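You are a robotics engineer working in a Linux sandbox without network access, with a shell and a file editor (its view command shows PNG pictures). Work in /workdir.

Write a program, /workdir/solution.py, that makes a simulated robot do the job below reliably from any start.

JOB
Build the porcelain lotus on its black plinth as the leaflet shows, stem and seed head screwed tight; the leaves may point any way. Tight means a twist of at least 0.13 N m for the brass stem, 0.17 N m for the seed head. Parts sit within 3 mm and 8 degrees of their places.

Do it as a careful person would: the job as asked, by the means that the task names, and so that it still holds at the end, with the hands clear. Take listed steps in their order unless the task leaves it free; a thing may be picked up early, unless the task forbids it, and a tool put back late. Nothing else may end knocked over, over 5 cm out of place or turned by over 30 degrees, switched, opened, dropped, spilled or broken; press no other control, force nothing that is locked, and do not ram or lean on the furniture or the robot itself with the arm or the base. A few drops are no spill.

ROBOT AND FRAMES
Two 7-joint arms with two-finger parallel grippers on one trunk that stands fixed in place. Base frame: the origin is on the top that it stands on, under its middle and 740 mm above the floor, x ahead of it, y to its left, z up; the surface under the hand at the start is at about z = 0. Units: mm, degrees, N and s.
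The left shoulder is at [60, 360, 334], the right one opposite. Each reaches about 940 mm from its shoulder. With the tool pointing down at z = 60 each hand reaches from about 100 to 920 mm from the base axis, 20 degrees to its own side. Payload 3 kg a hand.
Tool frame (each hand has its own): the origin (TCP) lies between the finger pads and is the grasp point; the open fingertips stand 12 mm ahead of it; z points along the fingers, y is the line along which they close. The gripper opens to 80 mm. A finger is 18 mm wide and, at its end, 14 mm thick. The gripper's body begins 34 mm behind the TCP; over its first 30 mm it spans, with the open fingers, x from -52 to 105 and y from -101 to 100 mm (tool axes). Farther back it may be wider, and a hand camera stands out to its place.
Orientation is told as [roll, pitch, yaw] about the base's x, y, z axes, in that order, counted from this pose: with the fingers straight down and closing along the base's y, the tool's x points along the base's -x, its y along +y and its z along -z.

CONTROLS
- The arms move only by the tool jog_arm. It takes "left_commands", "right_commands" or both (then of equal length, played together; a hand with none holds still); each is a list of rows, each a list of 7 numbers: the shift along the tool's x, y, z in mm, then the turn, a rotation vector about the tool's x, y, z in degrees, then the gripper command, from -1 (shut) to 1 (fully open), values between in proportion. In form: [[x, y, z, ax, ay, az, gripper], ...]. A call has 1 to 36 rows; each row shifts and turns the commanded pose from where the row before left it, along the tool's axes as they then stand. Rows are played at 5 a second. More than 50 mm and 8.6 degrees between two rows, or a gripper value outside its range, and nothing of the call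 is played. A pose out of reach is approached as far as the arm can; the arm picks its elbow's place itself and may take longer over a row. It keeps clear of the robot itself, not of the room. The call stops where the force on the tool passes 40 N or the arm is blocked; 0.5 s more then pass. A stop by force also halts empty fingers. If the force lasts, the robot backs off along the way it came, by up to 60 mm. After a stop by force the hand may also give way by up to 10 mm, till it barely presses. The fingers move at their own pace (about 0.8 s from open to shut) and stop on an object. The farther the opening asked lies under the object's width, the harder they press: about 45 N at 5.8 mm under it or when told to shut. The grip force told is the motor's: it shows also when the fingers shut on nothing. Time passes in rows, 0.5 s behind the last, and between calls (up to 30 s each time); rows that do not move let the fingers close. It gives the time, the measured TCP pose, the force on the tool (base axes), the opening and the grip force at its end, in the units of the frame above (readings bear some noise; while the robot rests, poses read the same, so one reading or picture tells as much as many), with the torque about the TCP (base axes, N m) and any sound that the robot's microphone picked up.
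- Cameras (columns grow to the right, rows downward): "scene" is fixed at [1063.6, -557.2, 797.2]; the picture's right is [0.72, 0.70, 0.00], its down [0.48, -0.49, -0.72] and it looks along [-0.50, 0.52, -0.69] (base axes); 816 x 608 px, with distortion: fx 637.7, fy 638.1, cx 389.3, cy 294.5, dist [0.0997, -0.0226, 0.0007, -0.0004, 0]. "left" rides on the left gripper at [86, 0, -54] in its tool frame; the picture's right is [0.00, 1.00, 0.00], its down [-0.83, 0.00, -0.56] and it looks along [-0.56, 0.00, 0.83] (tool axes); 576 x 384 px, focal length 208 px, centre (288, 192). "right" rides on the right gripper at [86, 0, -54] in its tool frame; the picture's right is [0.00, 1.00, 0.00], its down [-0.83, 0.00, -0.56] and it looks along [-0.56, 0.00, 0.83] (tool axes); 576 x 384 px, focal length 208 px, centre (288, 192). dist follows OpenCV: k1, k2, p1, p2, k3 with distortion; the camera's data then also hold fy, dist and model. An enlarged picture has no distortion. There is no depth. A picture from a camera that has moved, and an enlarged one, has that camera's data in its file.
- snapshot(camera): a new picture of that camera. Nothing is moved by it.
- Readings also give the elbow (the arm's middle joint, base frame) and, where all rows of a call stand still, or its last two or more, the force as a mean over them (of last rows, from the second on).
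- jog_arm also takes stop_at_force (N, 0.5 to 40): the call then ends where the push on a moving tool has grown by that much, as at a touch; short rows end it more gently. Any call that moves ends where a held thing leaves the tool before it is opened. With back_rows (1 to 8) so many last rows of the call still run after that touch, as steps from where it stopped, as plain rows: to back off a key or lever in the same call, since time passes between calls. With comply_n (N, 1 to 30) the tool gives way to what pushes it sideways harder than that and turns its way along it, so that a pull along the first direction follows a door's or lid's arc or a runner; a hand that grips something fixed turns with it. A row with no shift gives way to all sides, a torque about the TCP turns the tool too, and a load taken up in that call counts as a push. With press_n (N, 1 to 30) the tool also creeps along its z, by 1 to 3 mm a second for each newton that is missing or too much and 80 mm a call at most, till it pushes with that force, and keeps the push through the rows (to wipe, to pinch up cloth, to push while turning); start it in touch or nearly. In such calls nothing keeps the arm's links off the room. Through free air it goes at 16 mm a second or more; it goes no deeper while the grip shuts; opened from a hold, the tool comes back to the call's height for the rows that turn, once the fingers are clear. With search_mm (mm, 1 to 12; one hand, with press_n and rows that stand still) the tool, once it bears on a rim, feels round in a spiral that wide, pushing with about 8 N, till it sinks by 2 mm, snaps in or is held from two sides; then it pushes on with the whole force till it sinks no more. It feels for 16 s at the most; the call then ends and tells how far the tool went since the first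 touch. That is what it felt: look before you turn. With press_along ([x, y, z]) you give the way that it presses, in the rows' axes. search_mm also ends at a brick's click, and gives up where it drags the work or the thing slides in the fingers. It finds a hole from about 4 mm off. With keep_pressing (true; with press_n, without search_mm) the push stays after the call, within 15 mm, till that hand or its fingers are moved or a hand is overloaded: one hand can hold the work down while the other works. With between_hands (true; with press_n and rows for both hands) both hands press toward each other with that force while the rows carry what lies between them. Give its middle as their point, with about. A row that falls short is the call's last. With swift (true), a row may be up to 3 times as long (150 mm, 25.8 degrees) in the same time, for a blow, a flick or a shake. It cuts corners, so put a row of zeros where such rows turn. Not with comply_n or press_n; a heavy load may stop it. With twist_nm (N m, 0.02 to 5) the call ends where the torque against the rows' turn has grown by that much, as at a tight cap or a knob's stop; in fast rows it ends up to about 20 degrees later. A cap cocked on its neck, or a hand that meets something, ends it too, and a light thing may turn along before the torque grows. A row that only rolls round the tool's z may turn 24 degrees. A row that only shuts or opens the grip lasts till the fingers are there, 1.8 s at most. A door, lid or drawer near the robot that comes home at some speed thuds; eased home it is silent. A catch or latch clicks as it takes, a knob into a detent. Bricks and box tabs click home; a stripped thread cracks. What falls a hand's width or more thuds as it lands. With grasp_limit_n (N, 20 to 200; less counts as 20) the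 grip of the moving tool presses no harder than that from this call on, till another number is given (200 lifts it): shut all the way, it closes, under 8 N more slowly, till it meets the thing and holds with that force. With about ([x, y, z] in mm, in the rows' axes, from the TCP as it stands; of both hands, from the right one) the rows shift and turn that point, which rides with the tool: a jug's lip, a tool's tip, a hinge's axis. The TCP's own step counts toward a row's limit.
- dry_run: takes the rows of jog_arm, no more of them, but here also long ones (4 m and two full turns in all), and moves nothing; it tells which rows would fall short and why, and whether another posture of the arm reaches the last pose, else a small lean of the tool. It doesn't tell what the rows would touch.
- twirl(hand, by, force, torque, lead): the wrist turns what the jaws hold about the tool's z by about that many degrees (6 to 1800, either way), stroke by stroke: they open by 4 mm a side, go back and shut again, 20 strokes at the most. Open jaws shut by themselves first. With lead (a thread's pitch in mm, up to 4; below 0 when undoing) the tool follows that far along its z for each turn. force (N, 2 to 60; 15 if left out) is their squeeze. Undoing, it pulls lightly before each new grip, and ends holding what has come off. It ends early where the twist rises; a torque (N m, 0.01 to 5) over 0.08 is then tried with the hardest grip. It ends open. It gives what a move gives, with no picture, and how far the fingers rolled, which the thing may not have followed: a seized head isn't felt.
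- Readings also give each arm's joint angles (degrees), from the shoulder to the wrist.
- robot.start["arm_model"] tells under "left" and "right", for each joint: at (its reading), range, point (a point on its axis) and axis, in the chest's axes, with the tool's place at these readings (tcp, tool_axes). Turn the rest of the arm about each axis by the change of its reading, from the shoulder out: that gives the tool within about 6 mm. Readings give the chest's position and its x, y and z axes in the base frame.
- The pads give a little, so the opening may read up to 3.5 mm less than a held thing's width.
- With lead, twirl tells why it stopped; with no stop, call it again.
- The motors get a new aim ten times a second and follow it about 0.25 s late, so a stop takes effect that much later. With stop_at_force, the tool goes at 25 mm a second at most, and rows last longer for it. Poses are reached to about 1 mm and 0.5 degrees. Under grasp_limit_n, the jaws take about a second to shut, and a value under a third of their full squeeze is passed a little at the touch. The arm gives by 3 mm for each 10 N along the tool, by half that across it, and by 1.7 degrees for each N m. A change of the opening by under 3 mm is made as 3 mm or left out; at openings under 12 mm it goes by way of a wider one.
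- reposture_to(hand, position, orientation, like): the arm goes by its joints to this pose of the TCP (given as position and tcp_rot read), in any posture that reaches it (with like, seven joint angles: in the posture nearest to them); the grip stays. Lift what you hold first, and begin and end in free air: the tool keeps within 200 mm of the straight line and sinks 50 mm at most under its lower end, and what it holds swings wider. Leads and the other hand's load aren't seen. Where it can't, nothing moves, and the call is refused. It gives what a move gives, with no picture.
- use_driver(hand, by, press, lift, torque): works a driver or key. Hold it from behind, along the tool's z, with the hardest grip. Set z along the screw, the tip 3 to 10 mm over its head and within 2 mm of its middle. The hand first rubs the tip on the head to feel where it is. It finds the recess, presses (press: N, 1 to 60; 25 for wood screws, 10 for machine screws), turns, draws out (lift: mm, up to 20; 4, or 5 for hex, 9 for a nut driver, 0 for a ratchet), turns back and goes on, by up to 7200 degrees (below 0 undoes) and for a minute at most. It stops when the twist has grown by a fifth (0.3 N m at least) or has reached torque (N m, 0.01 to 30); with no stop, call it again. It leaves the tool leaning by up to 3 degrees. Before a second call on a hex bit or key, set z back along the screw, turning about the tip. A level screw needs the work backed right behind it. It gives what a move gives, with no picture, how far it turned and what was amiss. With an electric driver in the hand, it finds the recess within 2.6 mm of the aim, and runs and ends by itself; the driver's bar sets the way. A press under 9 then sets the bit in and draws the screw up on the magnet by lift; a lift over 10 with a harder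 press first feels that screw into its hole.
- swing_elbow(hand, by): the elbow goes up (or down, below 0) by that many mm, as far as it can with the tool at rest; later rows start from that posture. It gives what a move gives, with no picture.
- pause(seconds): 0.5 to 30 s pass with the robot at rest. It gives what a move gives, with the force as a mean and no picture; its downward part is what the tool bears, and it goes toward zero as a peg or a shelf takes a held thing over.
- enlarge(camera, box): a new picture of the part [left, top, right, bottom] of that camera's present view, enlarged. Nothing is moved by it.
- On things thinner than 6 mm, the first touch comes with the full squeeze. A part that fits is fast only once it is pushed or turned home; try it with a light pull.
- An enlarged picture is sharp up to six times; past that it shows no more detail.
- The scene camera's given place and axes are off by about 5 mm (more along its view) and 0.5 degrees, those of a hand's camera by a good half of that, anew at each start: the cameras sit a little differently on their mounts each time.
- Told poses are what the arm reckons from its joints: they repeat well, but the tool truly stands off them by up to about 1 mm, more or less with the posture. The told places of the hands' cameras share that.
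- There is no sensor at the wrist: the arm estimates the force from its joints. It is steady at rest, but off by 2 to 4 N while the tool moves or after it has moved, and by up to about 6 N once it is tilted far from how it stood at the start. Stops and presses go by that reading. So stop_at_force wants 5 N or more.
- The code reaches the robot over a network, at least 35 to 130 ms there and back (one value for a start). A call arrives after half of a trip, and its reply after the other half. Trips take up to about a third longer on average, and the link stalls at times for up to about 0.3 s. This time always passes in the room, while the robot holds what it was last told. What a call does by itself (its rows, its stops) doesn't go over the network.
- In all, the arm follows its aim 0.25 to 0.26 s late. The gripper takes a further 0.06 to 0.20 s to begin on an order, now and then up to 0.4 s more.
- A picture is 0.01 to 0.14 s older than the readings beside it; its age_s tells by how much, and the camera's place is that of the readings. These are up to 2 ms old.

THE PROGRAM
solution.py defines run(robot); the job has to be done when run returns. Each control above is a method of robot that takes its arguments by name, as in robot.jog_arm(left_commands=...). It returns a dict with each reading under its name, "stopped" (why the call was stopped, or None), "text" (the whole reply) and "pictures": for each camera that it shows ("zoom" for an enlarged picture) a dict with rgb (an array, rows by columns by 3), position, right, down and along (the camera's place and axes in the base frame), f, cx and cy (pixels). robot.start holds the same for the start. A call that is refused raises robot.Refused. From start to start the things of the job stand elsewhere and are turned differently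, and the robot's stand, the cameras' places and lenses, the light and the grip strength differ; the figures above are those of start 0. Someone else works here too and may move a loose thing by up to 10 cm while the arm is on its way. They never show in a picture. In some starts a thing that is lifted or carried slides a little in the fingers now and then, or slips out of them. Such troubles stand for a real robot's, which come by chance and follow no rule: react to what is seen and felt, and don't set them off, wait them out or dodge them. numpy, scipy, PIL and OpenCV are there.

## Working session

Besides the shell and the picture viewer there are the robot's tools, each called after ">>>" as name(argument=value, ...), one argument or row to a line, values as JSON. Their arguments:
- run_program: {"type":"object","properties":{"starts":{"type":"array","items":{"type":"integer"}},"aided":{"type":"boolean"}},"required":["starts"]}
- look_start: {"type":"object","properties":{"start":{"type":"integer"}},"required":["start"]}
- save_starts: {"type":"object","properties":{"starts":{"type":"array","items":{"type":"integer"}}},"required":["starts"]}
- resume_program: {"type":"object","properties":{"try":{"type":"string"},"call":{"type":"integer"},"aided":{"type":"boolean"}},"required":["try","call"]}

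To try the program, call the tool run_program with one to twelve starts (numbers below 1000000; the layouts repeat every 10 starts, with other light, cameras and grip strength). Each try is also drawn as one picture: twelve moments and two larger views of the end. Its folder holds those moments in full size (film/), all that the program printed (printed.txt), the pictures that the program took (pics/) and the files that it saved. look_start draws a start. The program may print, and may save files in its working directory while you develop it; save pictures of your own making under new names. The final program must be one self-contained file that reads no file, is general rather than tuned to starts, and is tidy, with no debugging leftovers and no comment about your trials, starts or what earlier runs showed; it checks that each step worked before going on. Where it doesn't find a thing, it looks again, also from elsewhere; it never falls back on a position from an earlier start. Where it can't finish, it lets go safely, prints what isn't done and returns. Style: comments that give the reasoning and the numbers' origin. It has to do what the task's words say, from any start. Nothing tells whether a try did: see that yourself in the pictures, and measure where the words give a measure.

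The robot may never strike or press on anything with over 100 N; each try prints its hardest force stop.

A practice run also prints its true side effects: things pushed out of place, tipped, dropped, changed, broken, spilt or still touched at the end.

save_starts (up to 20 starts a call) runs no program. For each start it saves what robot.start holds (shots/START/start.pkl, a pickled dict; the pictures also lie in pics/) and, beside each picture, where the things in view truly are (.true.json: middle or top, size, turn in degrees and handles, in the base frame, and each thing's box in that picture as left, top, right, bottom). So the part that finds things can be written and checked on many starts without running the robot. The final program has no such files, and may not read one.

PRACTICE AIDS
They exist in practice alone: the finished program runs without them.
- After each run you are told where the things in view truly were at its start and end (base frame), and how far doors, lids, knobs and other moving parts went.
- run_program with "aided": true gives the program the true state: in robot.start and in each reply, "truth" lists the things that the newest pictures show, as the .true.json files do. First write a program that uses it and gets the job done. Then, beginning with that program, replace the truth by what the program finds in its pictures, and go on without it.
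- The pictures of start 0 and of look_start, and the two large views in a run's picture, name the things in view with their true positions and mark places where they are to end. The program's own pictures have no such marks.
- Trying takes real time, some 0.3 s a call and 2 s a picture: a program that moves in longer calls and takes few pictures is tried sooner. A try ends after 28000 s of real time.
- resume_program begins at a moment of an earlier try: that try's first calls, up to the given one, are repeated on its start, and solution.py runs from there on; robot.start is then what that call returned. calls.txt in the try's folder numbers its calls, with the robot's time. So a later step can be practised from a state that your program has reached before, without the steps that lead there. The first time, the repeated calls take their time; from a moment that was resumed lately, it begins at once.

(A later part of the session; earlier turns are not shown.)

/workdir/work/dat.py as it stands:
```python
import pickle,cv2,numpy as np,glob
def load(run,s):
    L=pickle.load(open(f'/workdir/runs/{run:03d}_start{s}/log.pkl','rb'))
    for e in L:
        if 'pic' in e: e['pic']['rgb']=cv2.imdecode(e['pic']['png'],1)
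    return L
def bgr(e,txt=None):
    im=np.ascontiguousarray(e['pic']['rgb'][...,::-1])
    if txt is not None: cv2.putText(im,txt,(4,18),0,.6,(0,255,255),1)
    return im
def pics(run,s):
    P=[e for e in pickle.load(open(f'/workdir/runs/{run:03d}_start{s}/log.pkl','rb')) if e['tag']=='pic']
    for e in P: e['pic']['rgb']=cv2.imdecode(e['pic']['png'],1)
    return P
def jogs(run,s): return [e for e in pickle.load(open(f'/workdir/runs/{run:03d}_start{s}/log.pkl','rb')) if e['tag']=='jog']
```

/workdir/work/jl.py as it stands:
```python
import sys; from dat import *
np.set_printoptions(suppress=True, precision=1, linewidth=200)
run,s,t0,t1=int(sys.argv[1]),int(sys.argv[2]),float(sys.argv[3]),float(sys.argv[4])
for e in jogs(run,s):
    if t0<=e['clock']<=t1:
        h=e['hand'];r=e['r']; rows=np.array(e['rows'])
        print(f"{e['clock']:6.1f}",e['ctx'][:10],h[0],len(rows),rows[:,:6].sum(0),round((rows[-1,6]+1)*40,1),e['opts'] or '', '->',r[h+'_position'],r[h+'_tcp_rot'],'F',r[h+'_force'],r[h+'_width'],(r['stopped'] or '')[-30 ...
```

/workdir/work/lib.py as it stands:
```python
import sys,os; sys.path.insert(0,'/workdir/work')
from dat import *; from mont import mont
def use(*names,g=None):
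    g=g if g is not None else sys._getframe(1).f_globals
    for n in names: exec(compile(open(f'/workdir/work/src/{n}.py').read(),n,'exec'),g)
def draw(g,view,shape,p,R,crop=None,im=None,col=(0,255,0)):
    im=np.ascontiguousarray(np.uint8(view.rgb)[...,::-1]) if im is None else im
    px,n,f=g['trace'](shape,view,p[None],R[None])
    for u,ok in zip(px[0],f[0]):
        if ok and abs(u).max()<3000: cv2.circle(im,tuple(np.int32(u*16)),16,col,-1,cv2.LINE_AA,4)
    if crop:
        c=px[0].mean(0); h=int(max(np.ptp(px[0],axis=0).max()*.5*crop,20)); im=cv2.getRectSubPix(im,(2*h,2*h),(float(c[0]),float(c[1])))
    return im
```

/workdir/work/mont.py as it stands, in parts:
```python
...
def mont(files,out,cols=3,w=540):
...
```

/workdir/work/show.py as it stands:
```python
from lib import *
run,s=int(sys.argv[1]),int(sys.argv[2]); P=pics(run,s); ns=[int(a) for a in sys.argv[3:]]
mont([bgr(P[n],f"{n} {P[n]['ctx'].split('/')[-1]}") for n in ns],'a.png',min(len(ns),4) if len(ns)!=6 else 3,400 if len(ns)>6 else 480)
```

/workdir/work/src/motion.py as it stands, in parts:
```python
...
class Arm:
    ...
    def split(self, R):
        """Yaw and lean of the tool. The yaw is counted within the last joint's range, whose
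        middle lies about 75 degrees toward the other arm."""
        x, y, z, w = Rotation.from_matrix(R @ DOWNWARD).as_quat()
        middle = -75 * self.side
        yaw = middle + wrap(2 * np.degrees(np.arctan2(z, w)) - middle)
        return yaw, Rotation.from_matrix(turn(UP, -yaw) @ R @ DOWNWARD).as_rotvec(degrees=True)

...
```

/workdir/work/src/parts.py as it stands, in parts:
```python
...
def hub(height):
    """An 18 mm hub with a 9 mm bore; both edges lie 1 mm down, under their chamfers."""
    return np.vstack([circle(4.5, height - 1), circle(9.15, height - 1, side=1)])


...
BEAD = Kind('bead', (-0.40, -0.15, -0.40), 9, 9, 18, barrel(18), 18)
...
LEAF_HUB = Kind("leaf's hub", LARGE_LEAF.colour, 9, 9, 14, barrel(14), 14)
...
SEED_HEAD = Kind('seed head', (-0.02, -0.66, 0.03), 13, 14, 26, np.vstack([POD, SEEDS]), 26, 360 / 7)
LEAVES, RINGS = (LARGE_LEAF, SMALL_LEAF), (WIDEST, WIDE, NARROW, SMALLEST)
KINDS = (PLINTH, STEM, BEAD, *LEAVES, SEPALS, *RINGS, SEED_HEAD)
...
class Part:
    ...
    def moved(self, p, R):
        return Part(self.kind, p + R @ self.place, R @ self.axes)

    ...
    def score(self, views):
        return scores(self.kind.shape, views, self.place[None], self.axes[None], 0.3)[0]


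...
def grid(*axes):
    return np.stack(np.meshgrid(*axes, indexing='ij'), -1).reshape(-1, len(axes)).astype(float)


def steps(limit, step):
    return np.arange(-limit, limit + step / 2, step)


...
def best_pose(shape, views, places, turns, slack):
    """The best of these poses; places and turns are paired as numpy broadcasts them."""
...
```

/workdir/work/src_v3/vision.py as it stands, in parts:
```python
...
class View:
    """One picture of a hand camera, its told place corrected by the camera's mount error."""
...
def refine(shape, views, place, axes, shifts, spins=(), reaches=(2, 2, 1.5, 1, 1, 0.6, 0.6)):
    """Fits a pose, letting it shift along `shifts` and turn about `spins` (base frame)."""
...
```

View /workdir/work/a.png

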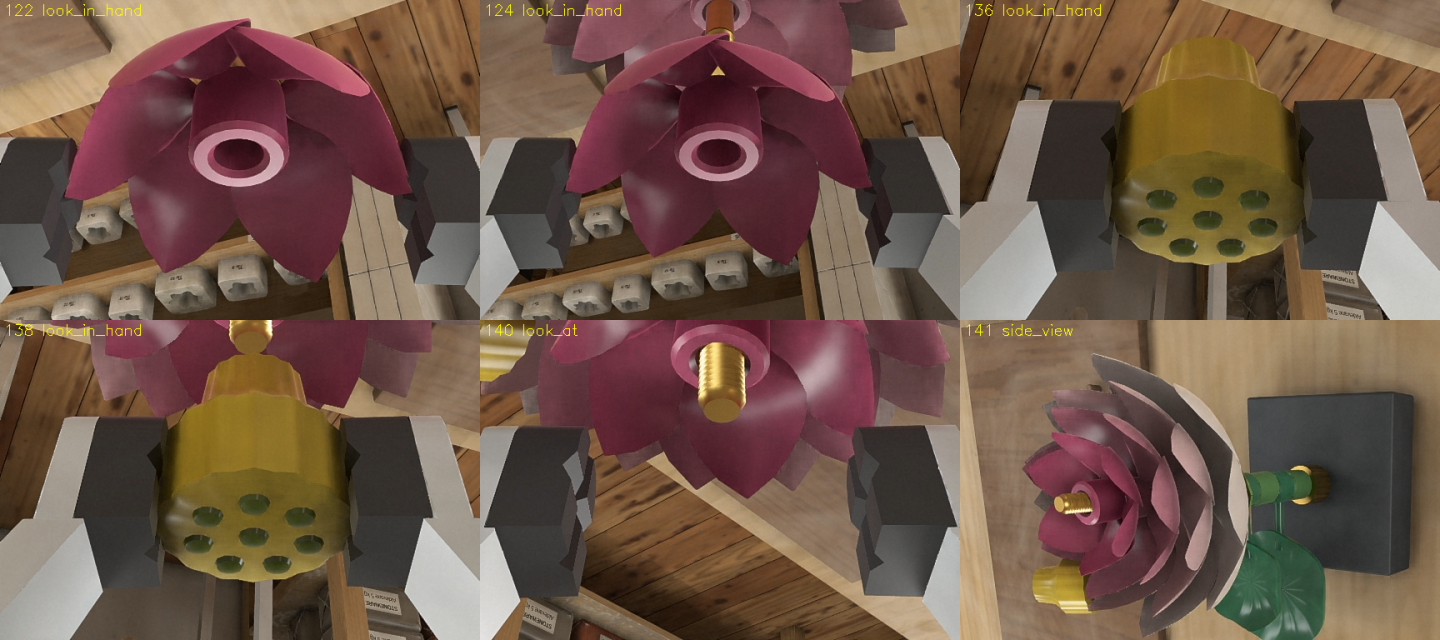

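```bash
cd /workdir/work; cat > st_hand.py <<'E'
import re,sys,numpy as np
from collections import defaultdict
run=int(sys.argv[1]); res=defaultdict(list)
for s in sys.argv[2:]:
    for l in open(f'../runs/{run:03d}_start{s}/log.txt'):
        m=re.search(r'#(\d+) look_in_hand ([\d.]+) (.*?) \[(.*?)\] ax \[(.*?)\] yaw (\S+) TRUE \[(.*?)\] yaw (\S+) tilt (\d+)',l)
        if m:
            ax=np.radians([float(v) for v in m[5].split()]); t=np.degrees(np.arccos(min(1,ax[2])))
            tt=int(m[9]); 
            if m[3]=='bead': tt=min(tt,180-tt)
            res[m[3]].append((s,m[1],float(m[2]),t,tt))
for k,r in res.items():
    print(k,len(r),'scores',np.round(np.percentile([a[2] for a in r],[0,10,50,90]),2))
    print('   ',' '.join(f'{a[0]}#{a[1]}:{a[3]:.0f}/{a[4]}({a[2]:.2f})' for a in r if abs(a[3]-a[4])>2.5 or 3<a[4]<20))
E
python3 st_hand.py 20 50 51 52 53 54 55 56 57 58 59
```

```text
stem 20 scores [0.56 0.57 0.6  0.63]
    
bead 62 scores [0.36 0.47 0.56 0.64]
    50#34:5/0(0.54) 51#34:3/0(0.58) 52#34:5/1(0.41) 55#34:3/0(0.36) 56#34:5/0(0.48) 57#34:5/0(0.51) 57#62:4/0(0.54)
leaf's hub 64 scores [0.39 0.46 0.57 0.66]
    51#44:24/1(0.47) 53#44:4/0(0.46) 53#49:3/4(0.71) 53#51:3/4(0.63) 53#56:4/4(0.66) 53#58:5/5(0.66) 53#76:22/0(0.56) 53#78:21/0(0.59) 53#79:24/3(0.50) 53#81:2/19(0.53) 53#82:24/5(0.47) 53#84:1/20(0.46) 55#69:22/0(0.46) 55#71:24/1(0.58) 55#72:19/3(0.41) 55#74:2/20(0.67) 55#75:22/4(0.60) 55#77:4/22(0.68) 57#72:22/0(0.53) 57#73:22/2(0.47) 57#75:1/21(0.51) 57#76:22/2(0.51) 58#44:3/0(0.39) 59#42:8/8(0.65) 59#44:10/8(0.59) 59#62:3/4(0.66) 59#64:5/4(0.70)
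sepal ring 20 scores [0.33 0.35 0.39 0.43]
    50#82:4/0(0.50) 50#84:5/0(0.47) 52#82:7/0(0.39) 52#84:5/0(0.41) 53#123:6/0(0.41) 55#106:3/0(0.36)
widest ring 18 scores [0.39 0.41 0.45 0.5 ]
    51#95:7/0(0.47) 51#97:3/0(0.48) 55#116:3/0(0.51) 55#118:4/0(0.50) 56#105:5/1(0.42) 56#107:5/1(0.42) 59#92:3/0(0.49)
wide ring 20 scores [0.37 0.4  0.43 0.47]
    54#102:6/0(0.45) 54#104:5/0(0.41) 55#128:3/0(0.43) 56#119:3/0(0.46) 58#102:5/1(0.45) 59#102:3/0(0.42) 59#104:3/0(0.37)
narrow ring 17 scores [0.34 0.37 0.43 0.48]
    50#114:3/0(0.39) 54#115:11/0(0.34) 54#117:11/0(0.36) 56#130:3/0(0.38) 57#127:3/0(0.39)
smallest ring 16 scores [0.46 0.51 0.54 0.57]
    50#122:14/1(0.53) 50#124:14/1(0.49) 54#128:3/0(0.57)
seed head 12 scores [0.33 0.36 0.58 0.64]
    50#138:24/0(0.36)
```

```bash
cd /workdir/work; sed -n '/== 9 narrow/,$p' ../runs/020_start52/log.txt | cut -c1-210 | head -16; python3 jl.py 20 52 505 530 | cut -c1-220; echo; awk -F'[][]' '$2+0>425 && $2+0<475' ../runs/020_start56/log.txt | cut -c1-200;  python3 jl.py 20 56 438 456 | cut -c1-220
```

```text
[ 494.3] == 9 narrow ring elbows [[173.8, -436.0, 631.1], [139.1, 353.1, 651.2]]
[ 496.4]   #108 fit_plinth 0.65 plinth [470.34  36.52   0.  ] ax [ 0.   0.  57.3] yaw 86.6 TRUE [469.0, 36.0, 21.0] yaw 87.0 tilt 0
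[ 501.2]   #110 recognise narrow ring at [632.   413.29  20.  ] 0.81 narrow ring [629.53 412.7   10.  ] ax [ 0.   0.  57.3] yaw 37.9 TRUE [631.0, 412.0, 26.0] yaw -168.0 tilt 0
[ 501.2]   grasp left [629.53 412.7   32.5 ] 0 [-0.  0.  0.] out [0. 0. 0.]
[ 506.5]   #111 line_up 0.70 narrow ring [631.11 412.73  10.  ] ax [ 0.   0.  57.3] yaw 38.2 TRUE [631.0, 412.0, 26.0] yaw -168.0 tilt 0
[ 514.2]     picked narrow ring [ 0.25 -0.08 23.  ] ax [ -0.4    0.2  -57.29] yaw -15.0 w 16.5 42.2
[ 517.1]   #112 look_in_hand 0.37 narrow ring [532.45  38.67 232.51] ax [-0.77  0.07 57.29] yaw 40.1 TRUE [529.0, 39.0, 249.0] yaw -166.0 tilt 1
[ 517.1]     held narrow ring [-2.71 -0.8  23.03] ax [  0.48   0.14 -57.3 ] yaw 40.0 w 16.5
[ 518.4]   #113 post [468.61  36.4    0.  ] plinth [470.34  36.52   0.  ]
[ 520.0]    jog approach left stopped in row 2 (left hand): the held thing left the tool;  [] [] [466.0, 37.2, 246.4] [1.9, 1.5, 1.3] 0.0
[ 520.0] SETBACK in approach the narrow ring slipped out
[ 526.0] ALL inspect lotus_plin:21/87/0 stem_bead:119/89/4 large_lotu:68/-3/4 stem_bead:87/142/4 small_lotu:101/3/4 stem_bead:55/83/0 sepal_ring:134/-129/4 widest_pet:162/88/4 wide_petal:175/112/4 narrow_pet:22
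[ 526.0]   #114 fit_plinth 0.68 plinth [464.94  35.7    0.  ] ax [ 0.   0.  57.3] yaw 86.4 TRUE [469.0, 36.0, 21.0] yaw 87.0 tilt 0
[ 526.0]   #114 inspect 0.26 narrow ring [466.95  35.7  183.49] ax [ 0.29 -1.69 57.27] yaw 35.9 TRUE [476.0, 37.0, 221.0] yaw -172.0 tilt 35
[ 529.6] ALL inspect lotus_plin:21/87/0 stem_bead:119/89/4 large_lotu:68/-3/4 stem_bead:87/142/4 small_lotu:101/3/4 stem_bead:55/83/0 sepal_ring:134/-129/4 widest_pet:162/88/4 wide_petal:175/112/4 narrow_pet:22
[ 529.6]   #115 fit_plinth 0.68 plinth [469.83  35.35   0.  ] ax [ 0.   0.  57.3] yaw 86.5 TRUE [469.0, 36.0, 21.0] yaw 87.0 tilt 0
 505.0 line_up l 3 [ 10.3 -70.9  16.4   0.3 -20.    0.4] 24.0  -> [629.7, 413.4, 256.6] [-0.1, 0.0, 0.1] F [-0.2, 0.1, -1.6] 23.5 
 506.5 line_up l 5 [  0.2  -0.5 164.1  -0.1   0.    0.1] 24.0  -> [630.0, 412.3, 91.9] [-0.1, 0.1, 0.1] F [1.1, 0.5, -0.1] 23.5 
 507.9 pick_up l 1 [-1.5  0.2 24.6 -0.1  0.   0.1] 24.0  -> [630.9, 412.2, 67.2] [-0.1, 0.1, -0.4] F [0.1, 0.7, 2.0] 23.5 
 509.8 pick_up l 1 [-0.3  0.6 31.7 -0.1 -0.1 -0.4] 24.0 {'stop_at_force': 10} -> [631.7, 412.8, 35.7] [-0.1, 0.1, 0.1] F [-0.1, 0.1, 0.0] 23.5 
 510.5 pick_up l 1 [ 0.6 -0.1  3.2 -0.1 -0.1  0.1] 24.0  -> [631.2, 413.1, 32.5] [0.2, -0.4, 0.0] F [0.2, 1.1, -0.1] 23.5 
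 511.5 pick_up l 1 [0. 0. 0. 0. 0. 0.] 0.0 {'grasp_limit_n': 200} -> [631.2, 413.5, 33.0] [0.2, -0.4, 0.1] F [0.7, 1.2, -0.1] 16.5 
 512.4 pick_up l 2 [ -0.1   0.  -14.   -0.   -0.   -0. ] 0.0  -> [631.4, 413.0, 46.5] [0.2, -0.4, 0.0] F [1.1, 0.5, -0.2] 16.5 
 514.2 pick_up l 6 [  -1.5    0.7 -208.5    0.    -0.    -0. ] 0.0  -> [631.7, 412.7, 255.3] [0.2, -0.4, 0.1] F [1.2, 0.5, -0.1] 16.5 
 517.1 approach l 12 [ 108.1 -372.    -1.2    0.2    0.    -2. ] 0.0  -> [529.5, 38.6, 255.7] [0.1, -0.3, 2.0] F [0.5, 0.4, 0.9] 16.5 
 518.4 approach l 1 [ 2.1  0.2  9.5  0.  -0.1 -0.1] 0.0  -> [528.1, 38.8, 245.6] [0.0, -0.3, 2.0] F [0.6, 0.4, -0.8] 16.5 
 520.0 approach l 2 [62.1  0.  -1.   0.1  0.3 -0.1] 0.0  -> [466.0, 37.2, 246.4] [-0.1, -0.2, 2.1] F [1.9, 1.5, 1.3] 0.0 d pose is now the measured one
 521.4 let_go l 1 [0. 0. 0. 0. 0. 0.] 8.0  -> [466.2, 37.2, 246.3] [-0.1, -0.2, 2.1] F [1.8, 1.6, 1.1] 7.9 
 522.4 let_go l 2 [ -0.  -0. -40.   0.  -0.  -0.] 8.0  -> [466.0, 37.6, 286.5] [-0.1, -0.2, 2.2] F [2.4, 2.1, -1.2] 7.9 
 524.7 clear_hand l 8 [ -80.9  290.6 -114.4   -0.5   22.2    2.1] 80.0  -> [558.8, 330.0, 386.8] [0.0, 22.2, 0.1] F [0.0, -0.5, -0.6] 79.4 
 526.0 side_view l 4 [  7.7 -83.9 115.3  28.   -2.2  10.7] 80.0  -> [510.2, 226.6, 300.0] [-31.2, 16.9, -10.6] F [-1.5, 0.3, 0.4] 79.4 
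 528.1 inspect l 4 [  -6.5   69.9 -123.9  -27.7    2.3  -10.8] 80.0  -> [559.9, 330.7, 385.6] [-0.6, 22.2, 0.2] F [0.7, 0.6, -2.0] 79.4 
 529.6 side_view r 5 [  5.9 151.8 132.4 -28.1  -1.8 -10.4] 80.0  -> [507.0, -153.6, 300.3] [31.2, 17.2, 10.4] F [-0.5, 0.7, 1.5] 80.1 

[ 429.4]   threaded base [468.91  40.1  156.85] lowest 156.4 tcp [469.3  40.5 180.5] 2 [-0.   1.9  0. ] [0.5, -0.8, 0.6]
[ 434.4] ALL inspect lotus_plin:21/88/0 stem_bead:88/88/4 large_lotu:68/-6/5 stem_bead:120/89/4 small_lotu:101/-1/4 stem_bead:55/92/0 sepal_ring:135/-54/4 brass_stem:121/-158/0
[ 434.4]   #90 fit_plinth 0.52 plinth [468.43  41.27   0.  ] ax [ 0.   0.  57.3] yaw -1.9 TRUE [469.0, 40.0, 21.0] yaw 88.0 tilt 0
[ 434.4]   #90 inspect 0.59 sepal ring [468.29  41.27 127.02] ax [ 4.52 -0.91 57.11] yaw 18.2 TRUE [471.0, 38.0, 135.0] yaw -54.0 tilt 4
[ 434.4] == 7 widest ring elbows [[148.2, -343.9, 648.0], [163.9, 355.9, 643.0]]
[ 436.7]   #93 fit_plinth 0.52 plinth [469.2   38.99   0.  ] ax [ 0.   0.  57.3] yaw 88.2 TRUE [469.0, 40.0, 21.0] yaw 88.0 tilt 0
[ 441.8]   #95 recognise widest ring at [340.   424.79  20.  ] 0.83 widest ring [358.18 421.14   8.92] ax [-19.9   -0.82  53.72] yaw 27.6 TRUE [351.0, 420.0, 29.0] yaw -151.0 tilt 21
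[ 441.8]   grasp left [350.75 420.84  28.99] -9 [ 4.27 -5.9  -0.  ] out [0. 0. 0.]
[ 448.6]    jog line_up left  [] ['left hand out of reach, approached as far as the arm can: row 2 (row 2: the arm would meet'] [344.9, 417.4, 191.3] [-1.8, 1.5, 3.2] 24.6
[ 449.4]    jog line_up left  [] ['left hand out of reach, approached as far as the arm can: row 1 (row 1: the arm would meet'] [344.7, 417.4, 191.5] [-1.3, 1.6, 3.5] 24.6
[ 450.1]    jog line_up left  [] ['left hand out of reach, approached as far as the arm can: row 1 (row 1: the arm would meet'] [344.7, 417.4, 191.5] [-1.4, 1.7, 3.5] 24.6
[ 450.1] SETBACK in line_up the left hand did not get through: None
[ 456.5] ALL inspect lotus_plin:21/88/0 stem_bead:88/88/4 large_lotu:68/-6/5 stem_bead:120/89/4 small_lotu:101/-1/4 stem_bead:55/92/0 sepal_ring:135/-54/4 brass_stem:121/-158/0
[ 456.5]   #96 fit_plinth 0.67 plinth [469.05  39.97   0.  ] ax [ 0.   0.  57.3] yaw 88.1 TRUE [469.0, 40.0, 21.0] yaw 88.0 tilt 0
[ 456.5]   #96 inspect 0.20 widest ring [469.46  39.97 134.  ] ax [-1.03  0.58 57.28] yaw 21.7 TRUE [351.0, 420.0, 29.0] yaw -151.0 tilt 21
[ 460.1] ALL inspect lotus_plin:21/88/0 stem_bead:88/88/4 large_lotu:68/-6/5 stem_bead:120/89/4 small_lotu:101/-1/4 stem_bead:55/92/0 sepal_ring:135/-54/4 brass_stem:121/-158/0
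[ 460.1]   #97 fit_plinth 0.53 plinth [468.35  41.4    0.  ] ax [ 0.   0.  57.3] yaw 88.1 TRUE [469.0, 40.0, 21.0] yaw 88.0 tilt 0
[ 460.1]   #97 inspect 0.19 widest ring [470.64  41.4  197.1 ] ax [-0.63  0.71 57.29] yaw 3.3 TRUE [351.0, 420.0, 29.0] yaw -151.0 tilt 21
[ 463.9] ALL inspect lotus_plin:21/88/0 stem_bead:88/88/4 large_lotu:68/-6/5 stem_bead:120/89/4 small_lotu:101/-1/4 stem_bead:55/92/0 sepal_ring:135/-54/4 brass_stem:121/-158/0
[ 463.9]   #98 fit_plinth 0.67 plinth [469.03  39.67   0.  ] ax [ 0.   0.  57.3] yaw 88.2 TRUE [469.0, 40.0, 21.0] yaw 88.0 tilt 0
[ 463.9]   #98 inspect 0.60 sepal ring [468.42  39.67 126.89] ax [ 4.13 -0.2  57.15] yaw 18.4 TRUE [471.0, 38.0, 135.0] yaw -54.0 tilt 4
[ 465.9]   #101 fit_plinth 0.54 plinth [469.24  39.03   0.  ] ax [ 0.   0.  57.3] yaw 88.2 TRUE [469.0, 40.0, 21.0] yaw 88.0 tilt 0
[ 471.4]   #103 recognise widest ring at [340.   425.58  20.  ] 0.83 widest ring [358.39 421.28   9.23] ax [-19.94  -0.88  53.71] yaw 27.6 TRUE [351.0, 420.0, 29.0] yaw -151.0 tilt 21
[ 471.4]   grasp left [350.94 420.95  29.29] -9 [ 4.34 -5.93  0.  ] out [0. 0. 0.]
 440.0 find l 5 [101.6  24.4 193.3  -0.4  10.6  -0.2] 80.0  -> [382.7, 355.1, 257.2] [0.4, 32.4, 0.2] F [-1.1, 1.7, 0.6] 80.0 
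 441.8 find l 4 [ -1.2 139.8   0.1   0.3   0.1   0.1] 80.0  -> [383.0, 495.3, 256.8] [-0.1, 32.8, 0.3] F [-0.4, -1.9, 0.0] 80.0 
 447.1 line_up l 6 [ 31.1 -79.8   9.2  -6.3 -39.    8. ] 25.0  -> [344.5, 417.3, 255.9] [4.4, -5.8, -9.5] F [0.2, -0.6, 1.3] 24.6 
 448.6 line_up l 5 [ 17.6 -12.6 166.    0.1  -0.1   0.2] 25.0  -> [344.9, 417.4, 191.3] [4.4, -5.8, -9.6] F [-1.8, 1.5, 3.2] 24.6 
 449.4 line_up l 3 [ 11.4  -7.9 101.9   0.1  -0.1   0.1] 25.0  -> [344.7, 417.4, 191.5] [4.3, -5.8, -9.6] F [-1.3, 1.6, 3.5] 24.6 
 450.1 line_up l 3 [ 11.2  -7.7 102.1   0.   -0.1   0.1] 25.0  -> [344.7, 417.4, 191.5] [4.3, -5.8, -9.6] F [-1.4, 1.7, 3.5] 24.6 
 451.1 let_go l 1 [0. 0. 0. 0. 0. 0.] 32.6  -> [344.7, 417.5, 191.5] [4.1, -5.9, -9.5] F [-1.5, 1.4, 3.2] 32.6 
 452.1 let_go l 2 [ -0.  -0. -40.   0.  -0.   0.] 32.6  -> [339.6, 415.1, 231.8] [4.1, -5.9, -9.6] F [-1.7, -0.4, 0.3] 32.6 
 453.0 let_go l 2 [ -2.4   1.6 -23.   -0.   -0.    0. ] 32.6  -> [340.1, 414.6, 254.6] [4.1, -6.0, -9.5] F [-0.5, -0.6, 2.6] 32.6 
 455.2 clear_hand l 6 [-210.   -57.4 -153.7    5.3   28.3   -8.3] 80.0  -> [559.1, 329.7, 385.9] [0.0, 22.1, -0.4] F [-2.2, -0.8, 0.3] 80.0 
```

```bash
cd /workdir/work; python3 - <<'E'
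from dat import *
J=jogs(20,56)
for e in J:
    if 446<e['clock']<449: print(e['r']['text'][:900]); print()
J=jogs(20,52)
for e in J:
    if 519<e['clock']<521: print(e['r']['text'][:700]); print()
E
awk -F'[][]' '$2+0>471' ../runs/020_start56/log.txt | grep -v "turn \|ALL stroke" | cut -c1-190 | sed -n '1,14p'; grep -n "plinth" ../runs/020_start56/log.txt | grep fit_plinth | awk -F'[][]' '$2+0>560' | cut -c1-170 | head -30
```

```text
clock: 447.1
left_position: [344.5, 417.3, 255.9]
left_tcp_rot: [4.4, -5.8, -9.5]
left_force: [0.2, -0.6, 1.3]
left_ft_torque: [0.24, 0.08, 0.12]
left_width: 24.6
left_grasp_force: 0.0
left_joint angles: [-3.2, -49.2, -9.1, 173.8, -12.2, 48.7, -11.4]
left_elbow: [-126.9, 362.9, 601.8]
right_position: [559.1, -329.8, 387.3]
right_tcp_rot: [-0.2, 22.3, -0.1]
right_force: [-0.4, -0.7, -0.4]
right_ft_torque: [-0.01, 0.12, 0.13]
right_width: 80.0
right_grasp_force: 0.0
right_joint angles: [-28.0, 5.0, 32.3, 102.4, -1.0, 95.7, 4.9]
right_elbow: [165.9, -366.9, 642.9]
left joints allow a turn about the tool's z of: [240.0, -170.0]
chest position: [-0.1, 0.2, 334.0]
chest axes: [[1.0, 0.0001, 0.0], [-0.0001, 1.0, 0.0], [0.0, 0.0, 1.0]]

clock: 448.6
left_position: [344.9, 417.4, 191.3]
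left_tcp_rot: [4.4, -5.8, -9.6]
left_force: [-1.8, 1.5, 3.2]
left_ft_torque: [-0.18, -0.14, 0.09]
left_width: 24.6
left_grasp_force: 0.0
left_joint angles: [33.1, -55.9, -58.9, 173.6, -62.7, 55.3, 21.3]
left_elbow: [-101.0, 549.0, 545.9]
left hand out of reach, approached as far as the arm can: row 2 (row 2: the arm would meet the robot's body; short by 20.0 mm and 0.0 degrees)
right_position: [559.1, -329.9, 387.3]
right_tcp_rot: [-0.2, 22.3, -0.1]
right_force: [0.8, 0.0, -0.4]
right_ft_torque: [0.04, 0.2, 0.11]
right_width: 80.0
right_grasp_force: 0.2
right_joint angles: [-28.0, 4.9, 32.3, 102.4, -1.0, 95.6, 4.9]
right_elbow: [166.1, -366.1, 643.1]
left joints allow a turn about the tool's z of: [0.0, -90.0]
chest position: [-0.0, 0.2, 334.0]
chest axes: [[1.0, 0.0, 0.0], [0.0, 1.0, 0.0], [0.0, 0.0, 1.0]]

clock: 520.0
left_position: [466.0, 37.2, 246.4]
left_tcp_rot: [-0.1, -0.2, 2.1]
left_force: [1.9, 1.5, 1.3]
left_ft_torque: [-0.06, 0.15, 0.06]
left_width: 0.0
left_grasp_force: 32.3
left_joint angles: [23.4, 1.2, 15.1, 130.7, -0.6, 47.9, 41.1]
left_elbow: [131.0, 306.0, 647.9]
right_position: [560.1, -329.6, 388.7]
right_tcp_rot: [0.0, 21.8, 0.2]
right_force: [1.1, -0.8, 0.6]
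right_ft_torque: [0.2, 0.08, 0.09]
right_width: 80.1
right_grasp_force: 0.1
right_joint angles: [-70.2, 18.9, 82.3, 102.1, -13.3, 96.9, 15.8]
right_elbow: [175.0, -439.0, 629.0]
left joints allow a turn about the tool's z of: [250.0, -70.0]
chest position: [-0.2, 0.2, 334.1]
chest axes: [[1.0, 0.0001, 0.0], [-0.0001, 

[ 471.4]   #103 recognise widest ring at [340.   425.58  20.  ] 0.83 widest ring [358.39 421.28   9.23] ax [-19.94  -0.88  53.71] yaw 27.6 TRUE [351.0, 420.0, 29.0] yaw -151.0 tilt 21
[ 471.4]   grasp left [350.94 420.95  29.29] -9 [ 4.34 -5.93  0.  ] out [0. 0. 0.]
[ 477.8]   #104 line_up 0.73 widest ring [358.55 421.17   9.23] ax [-19.95  -0.81  53.71] yaw 27.5 TRUE [351.0, 420.0, 29.0] yaw -151.0 tilt 21
[ 485.5]     picked widest ring [-5.67 -0.03 20.6 ] ax [ 14.01   0.07 -55.56] yaw 37.9 w 17.2 21.6
[ 488.5]   #105 look_in_hand 0.42 widest ring [530.12  47.45 232.96] ax [-5.05 -0.99 57.06] yaw 46.1 TRUE [527.0, 47.0, 254.0] yaw -135.0 tilt 1
[ 488.5]     held widest ring [-7.82 -0.81 20.02] ax [ 18.88  -0.02 -54.09] yaw 37.2 w 17.2
[ 489.9]   #106 post [469.92  40.54   0.  ] plinth [469.24  39.03   0.  ]
[ 491.4]   #107 look_in_hand 0.42 widest ring [469.66  40.1  222.65] ax [-4.94 -0.53 57.08] yaw 46.6 TRUE [467.0, 40.0, 244.0] yaw -134.0 tilt 1
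[ 491.4]     held widest ring [-8.04 -1.14 20.57] ax [ 18.65  -0.02 -54.16] yaw 37.3 w 17.2
[ 495.3]    jog thread left stopped in row 1 (left hand): the force on the tool changed  [] [] [469.5, 41.2, 218.2] [1.2, 0.2, 0.1] 17.2
[ 498.8]    jog thread left stopped in row 1 (left hand): the force on the tool changed  [] [] [469.1, 41.3, 218.1] [-0.4, 1.0, 1.4] 17.2
[ 502.5]    jog thread left stopped in row 1 (left hand): the force on the tool changed  [] [] [469.4, 41.4, 190.8] [2.0, -1.5, -0.3] 17.2
[ 502.5]   threaded base [470.58  40.43 168.73] lowest 157.3 tcp [469.4  41.4 190.8] 9 [ 0.  18.7 -0. ] [2.0, -1.5, -0.3]
[ 508.2] ALL inspect lotus_plin:21/88/0 stem_bead:88/88/4 large_lotu:68/-6/4 stem_bead:119/88/4 small_lotu:101/-2/4 stem_bead:55/92/0 sepal_ring:134/-55/4 widest_pet:162/-138/4 brass_stem:12
201:[ 561.2]   #123 fit_plinth 0.49 plinth [469.08  42.38   0.  ] ax [ 0.   0.  57.3] yaw 88.0 TRUE [469.0, 40.0, 21.0] yaw 88.0 tilt 0
202:[ 561.2]   #124 fit_plinth 0.62 plinth [468.51  38.41   0.  ] ax [ 0.   0.  57.3] yaw 88.2 TRUE [469.0, 40.0, 21.0] yaw 88.0 tilt 0
215:[ 594.8]   #131 fit_plinth 0.67 plinth [468.91  38.69   0.  ] ax [ 0.   0.  57.3] yaw 88.1 TRUE [469.0, 40.0, 21.0] yaw 88.0 tilt 0
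218:[ 596.9]   #134 fit_plinth 0.52 plinth [468.94  38.83   0.  ] ax [ 0.   0.  57.3] yaw 88.0 TRUE [469.0, 40.0, 21.0] yaw 88.0 tilt 0
230:[ 628.4]   #141 fit_plinth 0.68 plinth [468.61  39.18   0.  ] ax [ 0.   0.  57.3] yaw -1.9 TRUE [469.0, 40.0, 21.0] yaw 88.0 tilt 0
233:[ 630.4]   #144 fit_plinth 0.52 plinth [468.95  38.79   0.  ] ax [ 0.   0.  57.3] yaw 88.0 TRUE [469.0, 40.0, 21.0] yaw 88.0 tilt 0
246:[ 664.3]   #151 fit_plinth 0.48 plinth [468.05  42.     0.  ] ax [ 0.   0.  57.3] yaw 88.2 TRUE [469.0, 40.0, 21.0] yaw 88.0 tilt 0
249:[ 674.6]   #152 fit_plinth 0.68 plinth [468.66  38.86   0.  ] ax [ 0.   0.  57.3] yaw 88.0 TRUE [469.0, 40.0, 21.0] yaw 88.0 tilt 0
251:[ 678.7]   #153 fit_plinth 0.51 plinth [467.88  42.34   0.  ] ax [ 0.   0.  57.3] yaw -1.7 TRUE [469.0, 40.0, 21.0] yaw 88.0 tilt 0
289:[ 798.5]   #166 fit_plinth 0.58 plinth [493.08   6.71   0.  ] ax [ 0.   0.  57.3] yaw 55.3 TRUE [493.0, 7.0, 21.0] yaw 55.0 tilt 0
```

```bash
cd /workdir/work; python3 show.py 20 52 111 112 113 114 115 116
```

```text
(no output)
```

View /workdir/work/a.png

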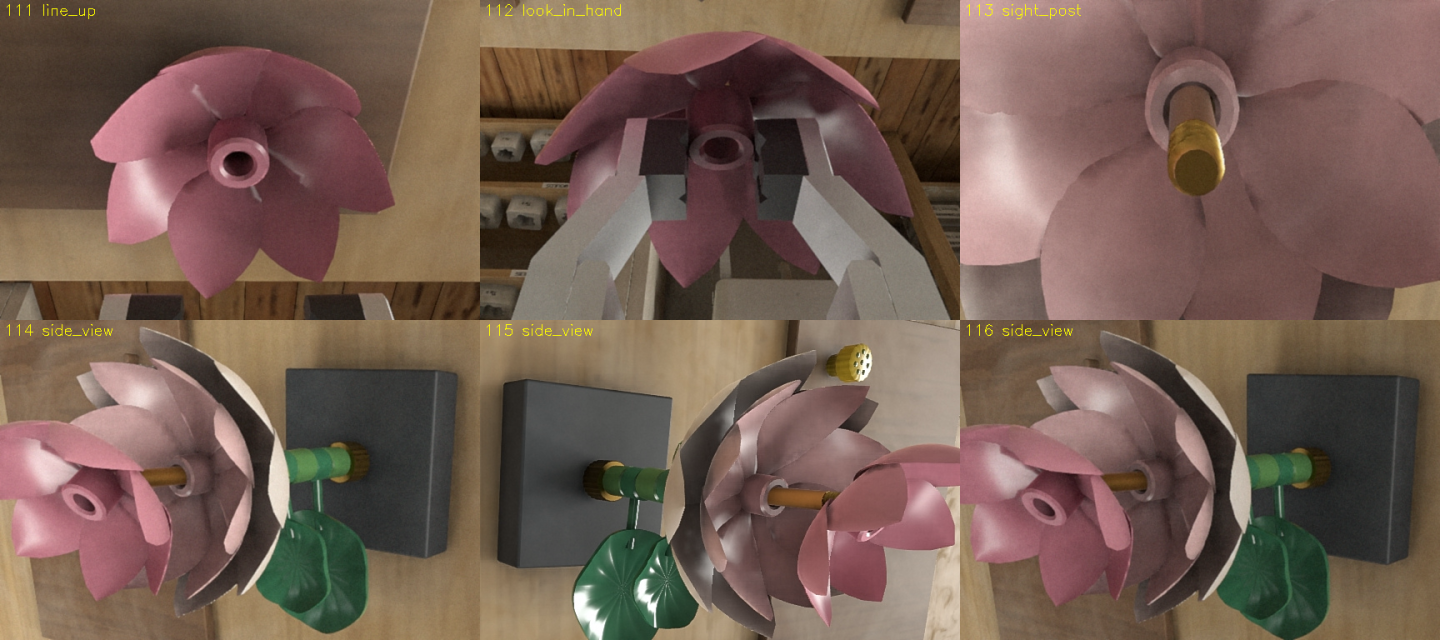

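```bash
cd /workdir/work; awk -F'[][]' '$2+0>655' ../runs/020_start56/log.txt | cut -c1-170 | sed 's/ALL \(inspect\|stroke\) \(lotus_plin[^ ]*\).*/ALL \2/' | head -48; python3 jl.py 20 56 678 692 | cut -c1-250; python3 jl.py 20 56 788 799 | cut -c1-250
```

```text
[ 656.7]    jog thread left stopped in row 1 (left hand): the force on the tool changed  [] [] [470.1, 40.9, 230.7] [-1.7, 0.0, 3.1] 26.2
[ 656.7]   threaded base [468.9   40.01 208.29] lowest 207.0 tcp [470.1  40.9 230.7] 22 [-0.   0.4  0. ] [-1.7, 0.0, 3.1]
[ 658.7]     turn left 45 T [0.02, -0.09, -0.02] F [-2.1, -0.5, 1.5] 20.5 26.2 [470.1  40.4 230.6]
[ 664.3]   #151 fit_plinth 0.48 plinth [468.05  42.     0.  ] ax [ 0.   0.  57.3] yaw 88.2 TRUE [469.0, 40.0, 21.0] yaw 88.0 tilt 0
[ 664.3] SETBACK in hold_plinth the plinth is no longer where it was
[ 674.6] ALL lotus_plin:21/88/0
[ 674.6]   #152 fit_plinth 0.68 plinth [468.66  38.86   0.  ] ax [ 0.   0.  57.3] yaw 88.0 TRUE [469.0, 40.0, 21.0] yaw 88.0 tilt 0
[ 674.6]   #152 inspect 0.74 seed head [469.24  38.86 206.53] ax [ 0.   0.  57.3] yaw 4.2 TRUE [469.0, 40.0, 220.0] yaw 159.0 tilt 0
[ 678.7]   #153 fit_plinth 0.51 plinth [467.88  42.34   0.  ] ax [ 0.   0.  57.3] yaw -1.7 TRUE [469.0, 40.0, 21.0] yaw 88.0 tilt 0
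[ 682.2]    jog hold_plinth right stopped in row 3 (right hand): the force on the tool passed  [] [] [466.4, -12.5, 43.0] [3.5, -1.7, -1.0] 68.0
[ 682.2]   hold right [466.4 -12.5  43. ] [3.5, -1.7, -1.0]
[ 686.5]   #154 look_at 0.67 seed head [468.97  40.55 207.95] ax [ 0.   0.  57.3] yaw 4.3 TRUE [469.0, 40.0, 220.0] yaw 159.0 tilt 0
[ 692.3]     turn left 256 T [0.0, 0.19, 0.0] F [1.0, -0.7, 2.0] 21.6 25.7 [469.2  40.4 230.9]
[ 696.0]   #155 look_at 0.70 seed head [468.86  40.61 206.89] ax [ 0.   0.  57.3] yaw 5.6 TRUE [469.0, 40.0, 219.0] yaw -97.0 tilt 0
[ 696.0] ALL lotus_plin:21/88/0
[ 701.2]     turn left 256 T [-0.05, -0.13, -0.18] F [-2.2, 0.6, -0.8] 21.2 26.2 [469.6  40.5 230.1]
[ 705.0]   #156 look_at 0.65 seed head [469.11  40.37 206.15] ax [ 0.   0.  57.3] yaw 6.3 TRUE [469.0, 40.0, 218.0] yaw 6.0 tilt 0
[ 705.0] ALL lotus_plin:21/88/0
[ 711.7]     turn left 256 T [-0.2, 0.02, 0.09] F [-2.2, 2.1, 3.9] 20.8 25.6 [469.4  40.3 229.9]
[ 715.4]   #157 look_at 0.67 seed head [469.04  40.56 205.02] ax [ 0.   0.  57.3] yaw 7.4 TRUE [469.0, 40.0, 218.0] yaw 110.0 tilt 0
[ 715.4] ALL lotus_plin:21/88/0
[ 722.2]     turn left 256 T [-0.09, -0.2, 0.0] F [-3.3, 0.8, 2.1] 20.9 26.2 [469.   41.  228.7]
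[ 725.9]   #158 look_at 0.71 seed head [468.89  40.39 204.49] ax [ 0.   0.  57.3] yaw 8.1 TRUE [469.0, 40.0, 217.0] yaw -146.0 tilt 0
[ 725.9] ALL lotus_plin:21/88/0
[ 732.8]     turn left 256 T [-0.27, 0.04, 0.02] F [2.1, 1.4, 1.2] 20.9 25.6 [469.8  40.2 226.8]
[ 736.6]   #159 look_at 0.72 seed head [468.68  40.08 203.84] ax [ 0.   0.  57.3] yaw 9.2 TRUE [469.0, 40.0, 216.0] yaw -42.0 tilt 0
[ 736.6] ALL lotus_plin:21/88/0
[ 742.5]     turn left 256 T [0.05, -0.07, 0.18] F [0.7, 1.6, 1.0] 20.8 26.2 [469.5  39.9 227. ]
[ 746.2]   #160 look_at 0.71 seed head [468.8   40.33 202.56] ax [ 0.   0.  57.3] yaw 9.8 TRUE [469.0, 40.0, 215.0] yaw 61.0 tilt 0
[ 746.2] ALL lotus_plin:21/88/0
[ 753.0]     turn left 256 T [0.08, -0.18, 0.31] F [-1.1, -2.7, 3.1] 20.4 25.7 [469.4  39.4 226.3]
[ 756.7]   #161 look_at 0.71 seed head [468.58  39.58 201.64] ax [ 0.   0.  57.3] yaw 16.4 TRUE [469.0, 39.0, 214.0] yaw 171.0 tilt 0
[ 756.7] ALL lotus_plin:21/87/0
[ 761.7]     turn left 256 T [-0.08, -0.2, 0.01] F [-1.8, -1.0, 0.2] 20.5 25.6 [469.3  38.8 224.6]
[ 765.5]   #162 look_at 0.68 seed head [468.08  39.07 200.74] ax [ 0.   0.  57.3] yaw 34.1 TRUE [468.0, 39.0, 213.0] yaw -69.0 tilt 0
[ 765.5] ALL lotus_plin:21/52/0
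[ 770.2]     turn left 22 T [-0.1, -0.13, 0.21] F [-1.8, -0.1, 1.2] 20.9 26.2 [468.7  39.4 224.5]
[ 771.9]   #163 look_at 0.69 seed head [468.23  39.16 200.78] ax [ 0.   0.  57.3] yaw 12.7 TRUE [468.0, 39.0, 213.0] yaw -90.0 tilt 0
[ 771.9] ALL lotus_plin:21/52/0
[ 778.0]     turn left 180 T [-0.16, 0.08, 0.4] F [-0.2, 0.8, 1.3] 21.0 26.2 [468.6  38.9 224.4]
[ 781.4]   #164 look_at 0.69 seed head [467.94  38.7  200.54] ax [ 0.   0.  57.3] yaw 10.7 TRUE [468.0, 38.0, 213.0] yaw 165.0 tilt 0
[ 781.4] ALL lotus_plin:21/50/0
[ 784.6]     turn left 22 T [-0.51, -0.41, 0.26] F [-3.1, 2.3, 0.8] 20.5 25.7 [468.1  39.  224.4]
[ 786.3]   #165 look_at 0.68 seed head [468.04  39.25 200.77] ax [ 0.   0.  57.3] yaw 9.9 TRUE [468.0, 39.0, 213.0] yaw 164.0 tilt 0
[ 786.3] ALL lotus_plin:21/49/0
[ 798.5] ALL lotus_plin:21/55/0
[ 798.5]   #166 fit_plinth 0.58 plinth [493.08   6.71   0.  ] ax [ 0.   0.  57.3] yaw 55.3 TRUE [493.0, 7.0, 21.0] yaw 55.0 tilt 0
[ 798.5]   #166 inspect 0.67 seed head [493.3    6.71 199.94] ax [ 0.   0.  57.3] yaw 16.4 TRUE [493.0, 7.0, 213.0] yaw 171.0 tilt 0
 678.7 hold_plint r 13 [  9.4  93.9 261.6 -62.4  47.   61.6] 68.0  -> [469.0, -111.7, 209.5] [-0.3, 69.0, -90.5] F [1.8, -2.7, -0.6] 68.0 
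 681.2 hold_plint r 6 [-113.9   -5.6  149.6   -1.5    0.     0.5] 68.0  -> [465.6, -12.7, 49.0] [-0.1, 69.0, -91.7] F [2.6, -1.4, 0.3] 68.0 
 682.2 hold_plint r 6 [0. 0. 0. 0. 0. 0.] 68.0 {'press_n': 22, 'press_along': [-0.9335804264972019, 0.0006254697477701687, 0.35836740371983805], 'keep_pressing': True} -> [466.4, -12.5, 43.0] [-0.1, 69.0, -91.7] F [3.5, -1.7, -1.0] 68.0 d pose is now
 684.6 screw l 9 [  85.2 -135.2   93.5  -21.5  -32.5  -52.1] 40.0  -> [468.1, 43.4, 265.0] [0.2, 0.0, 50.1] F [0.7, 0.9, 0.6] 40.4 
 686.5 screw l 1 [ 1.  -0.6 34.   0.2 -0.   0.1] 40.0 {'stop_at_force': 10} -> [468.1, 41.9, 231.3] [0.1, 0.1, 49.9] F [0.4, 0.8, 2.5] 40.4 
 687.8 stroke l 1 [ 0.7 -2.  -0.7  0.1 -0.1 -0.2] 40.0  -> [469.4, 39.8, 231.1] [-0.1, -0.2, 50.2] F [-0.7, 2.0, 0.0] 40.4 
 688.6 stroke l 1 [-0.3  0.8 -0.9 -0.1  0.2  0.2] 40.0  -> [469.0, 40.5, 232.3] [-0.1, -0.2, 50.2] F [-0.6, 0.3, -0.9] 40.4 
 689.5 stroke l 1 [0. 0. 0. 0. 0. 0.] 0.0 {'grasp_limit_n': 32} -> [469.0, 40.4, 232.2] [-0.1, -0.2, 49.7] F [-0.7, -0.8, -0.6] 25.7 
 788.6 screw r 1 [11.2 -0.  -4.3 -0.  -0.   0. ] 68.0  -> [465.1, -12.9, 53.2] [-1.5, 69.1, -93.0] F [2.2, -1.1, -7.5] 67.9 
 790.0 let_go r 1 [0. 0. 0. 0. 0. 0.] 75.9  -> [465.3, -12.6, 52.4] [-2.7, 69.2, -94.2] F [3.0, -2.0, -5.8] 76.3 
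 791.0 let_go r 2 [ -0.  -0. -40.   0.   0.   0.] 75.9  -> [464.8, -49.6, 67.6] [-0.7, 69.0, -92.3] F [3.0, -1.0, -7.5] 76.2 
 792.9 let_go r 6 [175.   -0.8 -67.2   0.    0.   -0. ] 75.9  -> [463.0, -50.4, 256.3] [0.2, 69.0, -91.5] F [1.9, -0.4, -1.3] 76.2 
 796.2 inspect r 13 [ -61.3  -97.8 -270.6   63.7  -46.9  -62.4] 80.0  -> [560.6, -330.3, 387.7] [0.2, 22.1, 0.0] F [-0.2, -0.4, -1.4] 80.0 
 798.5 side_view l 9 [-104.7  131.8  -93.3   22.    32.1   52. ] 80.0  -> [509.9, 231.5, 299.4] [-31.6, 17.1, -10.5] F [-2.0, -1.1, -1.3] 79.7 
```

```bash
cd /workdir/work; cat > mk_hand.py <<'E'
from lib import *
out=[]
for run,ss in ((19,(40,41,42,43,44,46,47,48)),(20,range(50,60))):
  for s in ss:
    P=pics(run,s); prev=None
    for i,e in enumerate(P):
        if e['ctx'].endswith('look_in_hand') and e['held'][0]!='stem':
            first=P[i-1]['ctx'].endswith('line_up')
            if first: prev=e['held']
            e=dict(e); e['picked']=prev; e['s']=s; e['first']=first; e['pic']=dict(e['pic']); del e['pic']['rgb']
            out.append(e)
pickle.dump(out,open('hand.pkl','wb')); print(len(out))
E
python3 mk_hand.py; cat > t_h4.py <<'E'
from lib import *
use('motion','vision','parts','hand')
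np.set_printoptions(suppress=True, precision=1, linewidth=200)
D=pickle.load(open('hand.pkl','rb')); K={k.name:k for k in KINDS}
want=[(50,122),(50,136),(54,115),(54,102),(51,95),(52,82),(53,76),(52,34)]
ims=[]
for s,n in want:
    e=[e for e in D if e['s']==s and e['n']==n][0]
    e['pic']['rgb']=cv2.imdecode(e['pic']['png'],1); v=View(e['pic'],e['mount']); p,R=e['p'],e['R']
    kind=K[e['picked'][0]]; was=Part(LEAF_HUB if kind in LEAVES else kind,*e['picked'][1:]).moved(p,R)
    sh=hub(was.kind.top if kind in (BEAD,*LEAVES) else kind.height) if kind is not SEED_HEAD else was.kind.shape
    pl,ax=refine(sh,[v],*best_pose(sh,[v],was.place+grid(steps(4,.5),[0],steps(4,.5))@R.T,was.axes[None],.7),R.T[::2],())
    print(s,n,kind.name,(pl-was.place)@R,Part(was.kind,pl,ax).score([v]))
    im=draw(globals(),v,was.kind.shape,pl,ax); cv2.putText(im,f'{s} {n}',(4,18),0,.6,(0,255,255),1); ims.append(im)
mont(ims,'a.png',3,576)
E
python3 t_h4.py
```

```text
328
50 122 smallest ring [ 0.2  0.  -1.1] 0.4483728395606383
50 136 seed head [ 0.7  0.  -0.8] 0.6349894379162939
54 115 narrow ring [ 2.4 -0.  -1.1] 0.31649516221420215
54 102 wide ring [-1.2  0.  -0. ] 0.40021583999797816
51 95 widest ring [-11.4  -0.    5.3] 0.3726968351905762
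52 82 sepal ring [-0.1 -0.  -0.1] 0.3688155385247161
53 76 small leaf [-0.1 -0.  -0.4] 0.6154065677620063
52 34 bead [-0.5  0.   0.7] 0.6418249958397133
```

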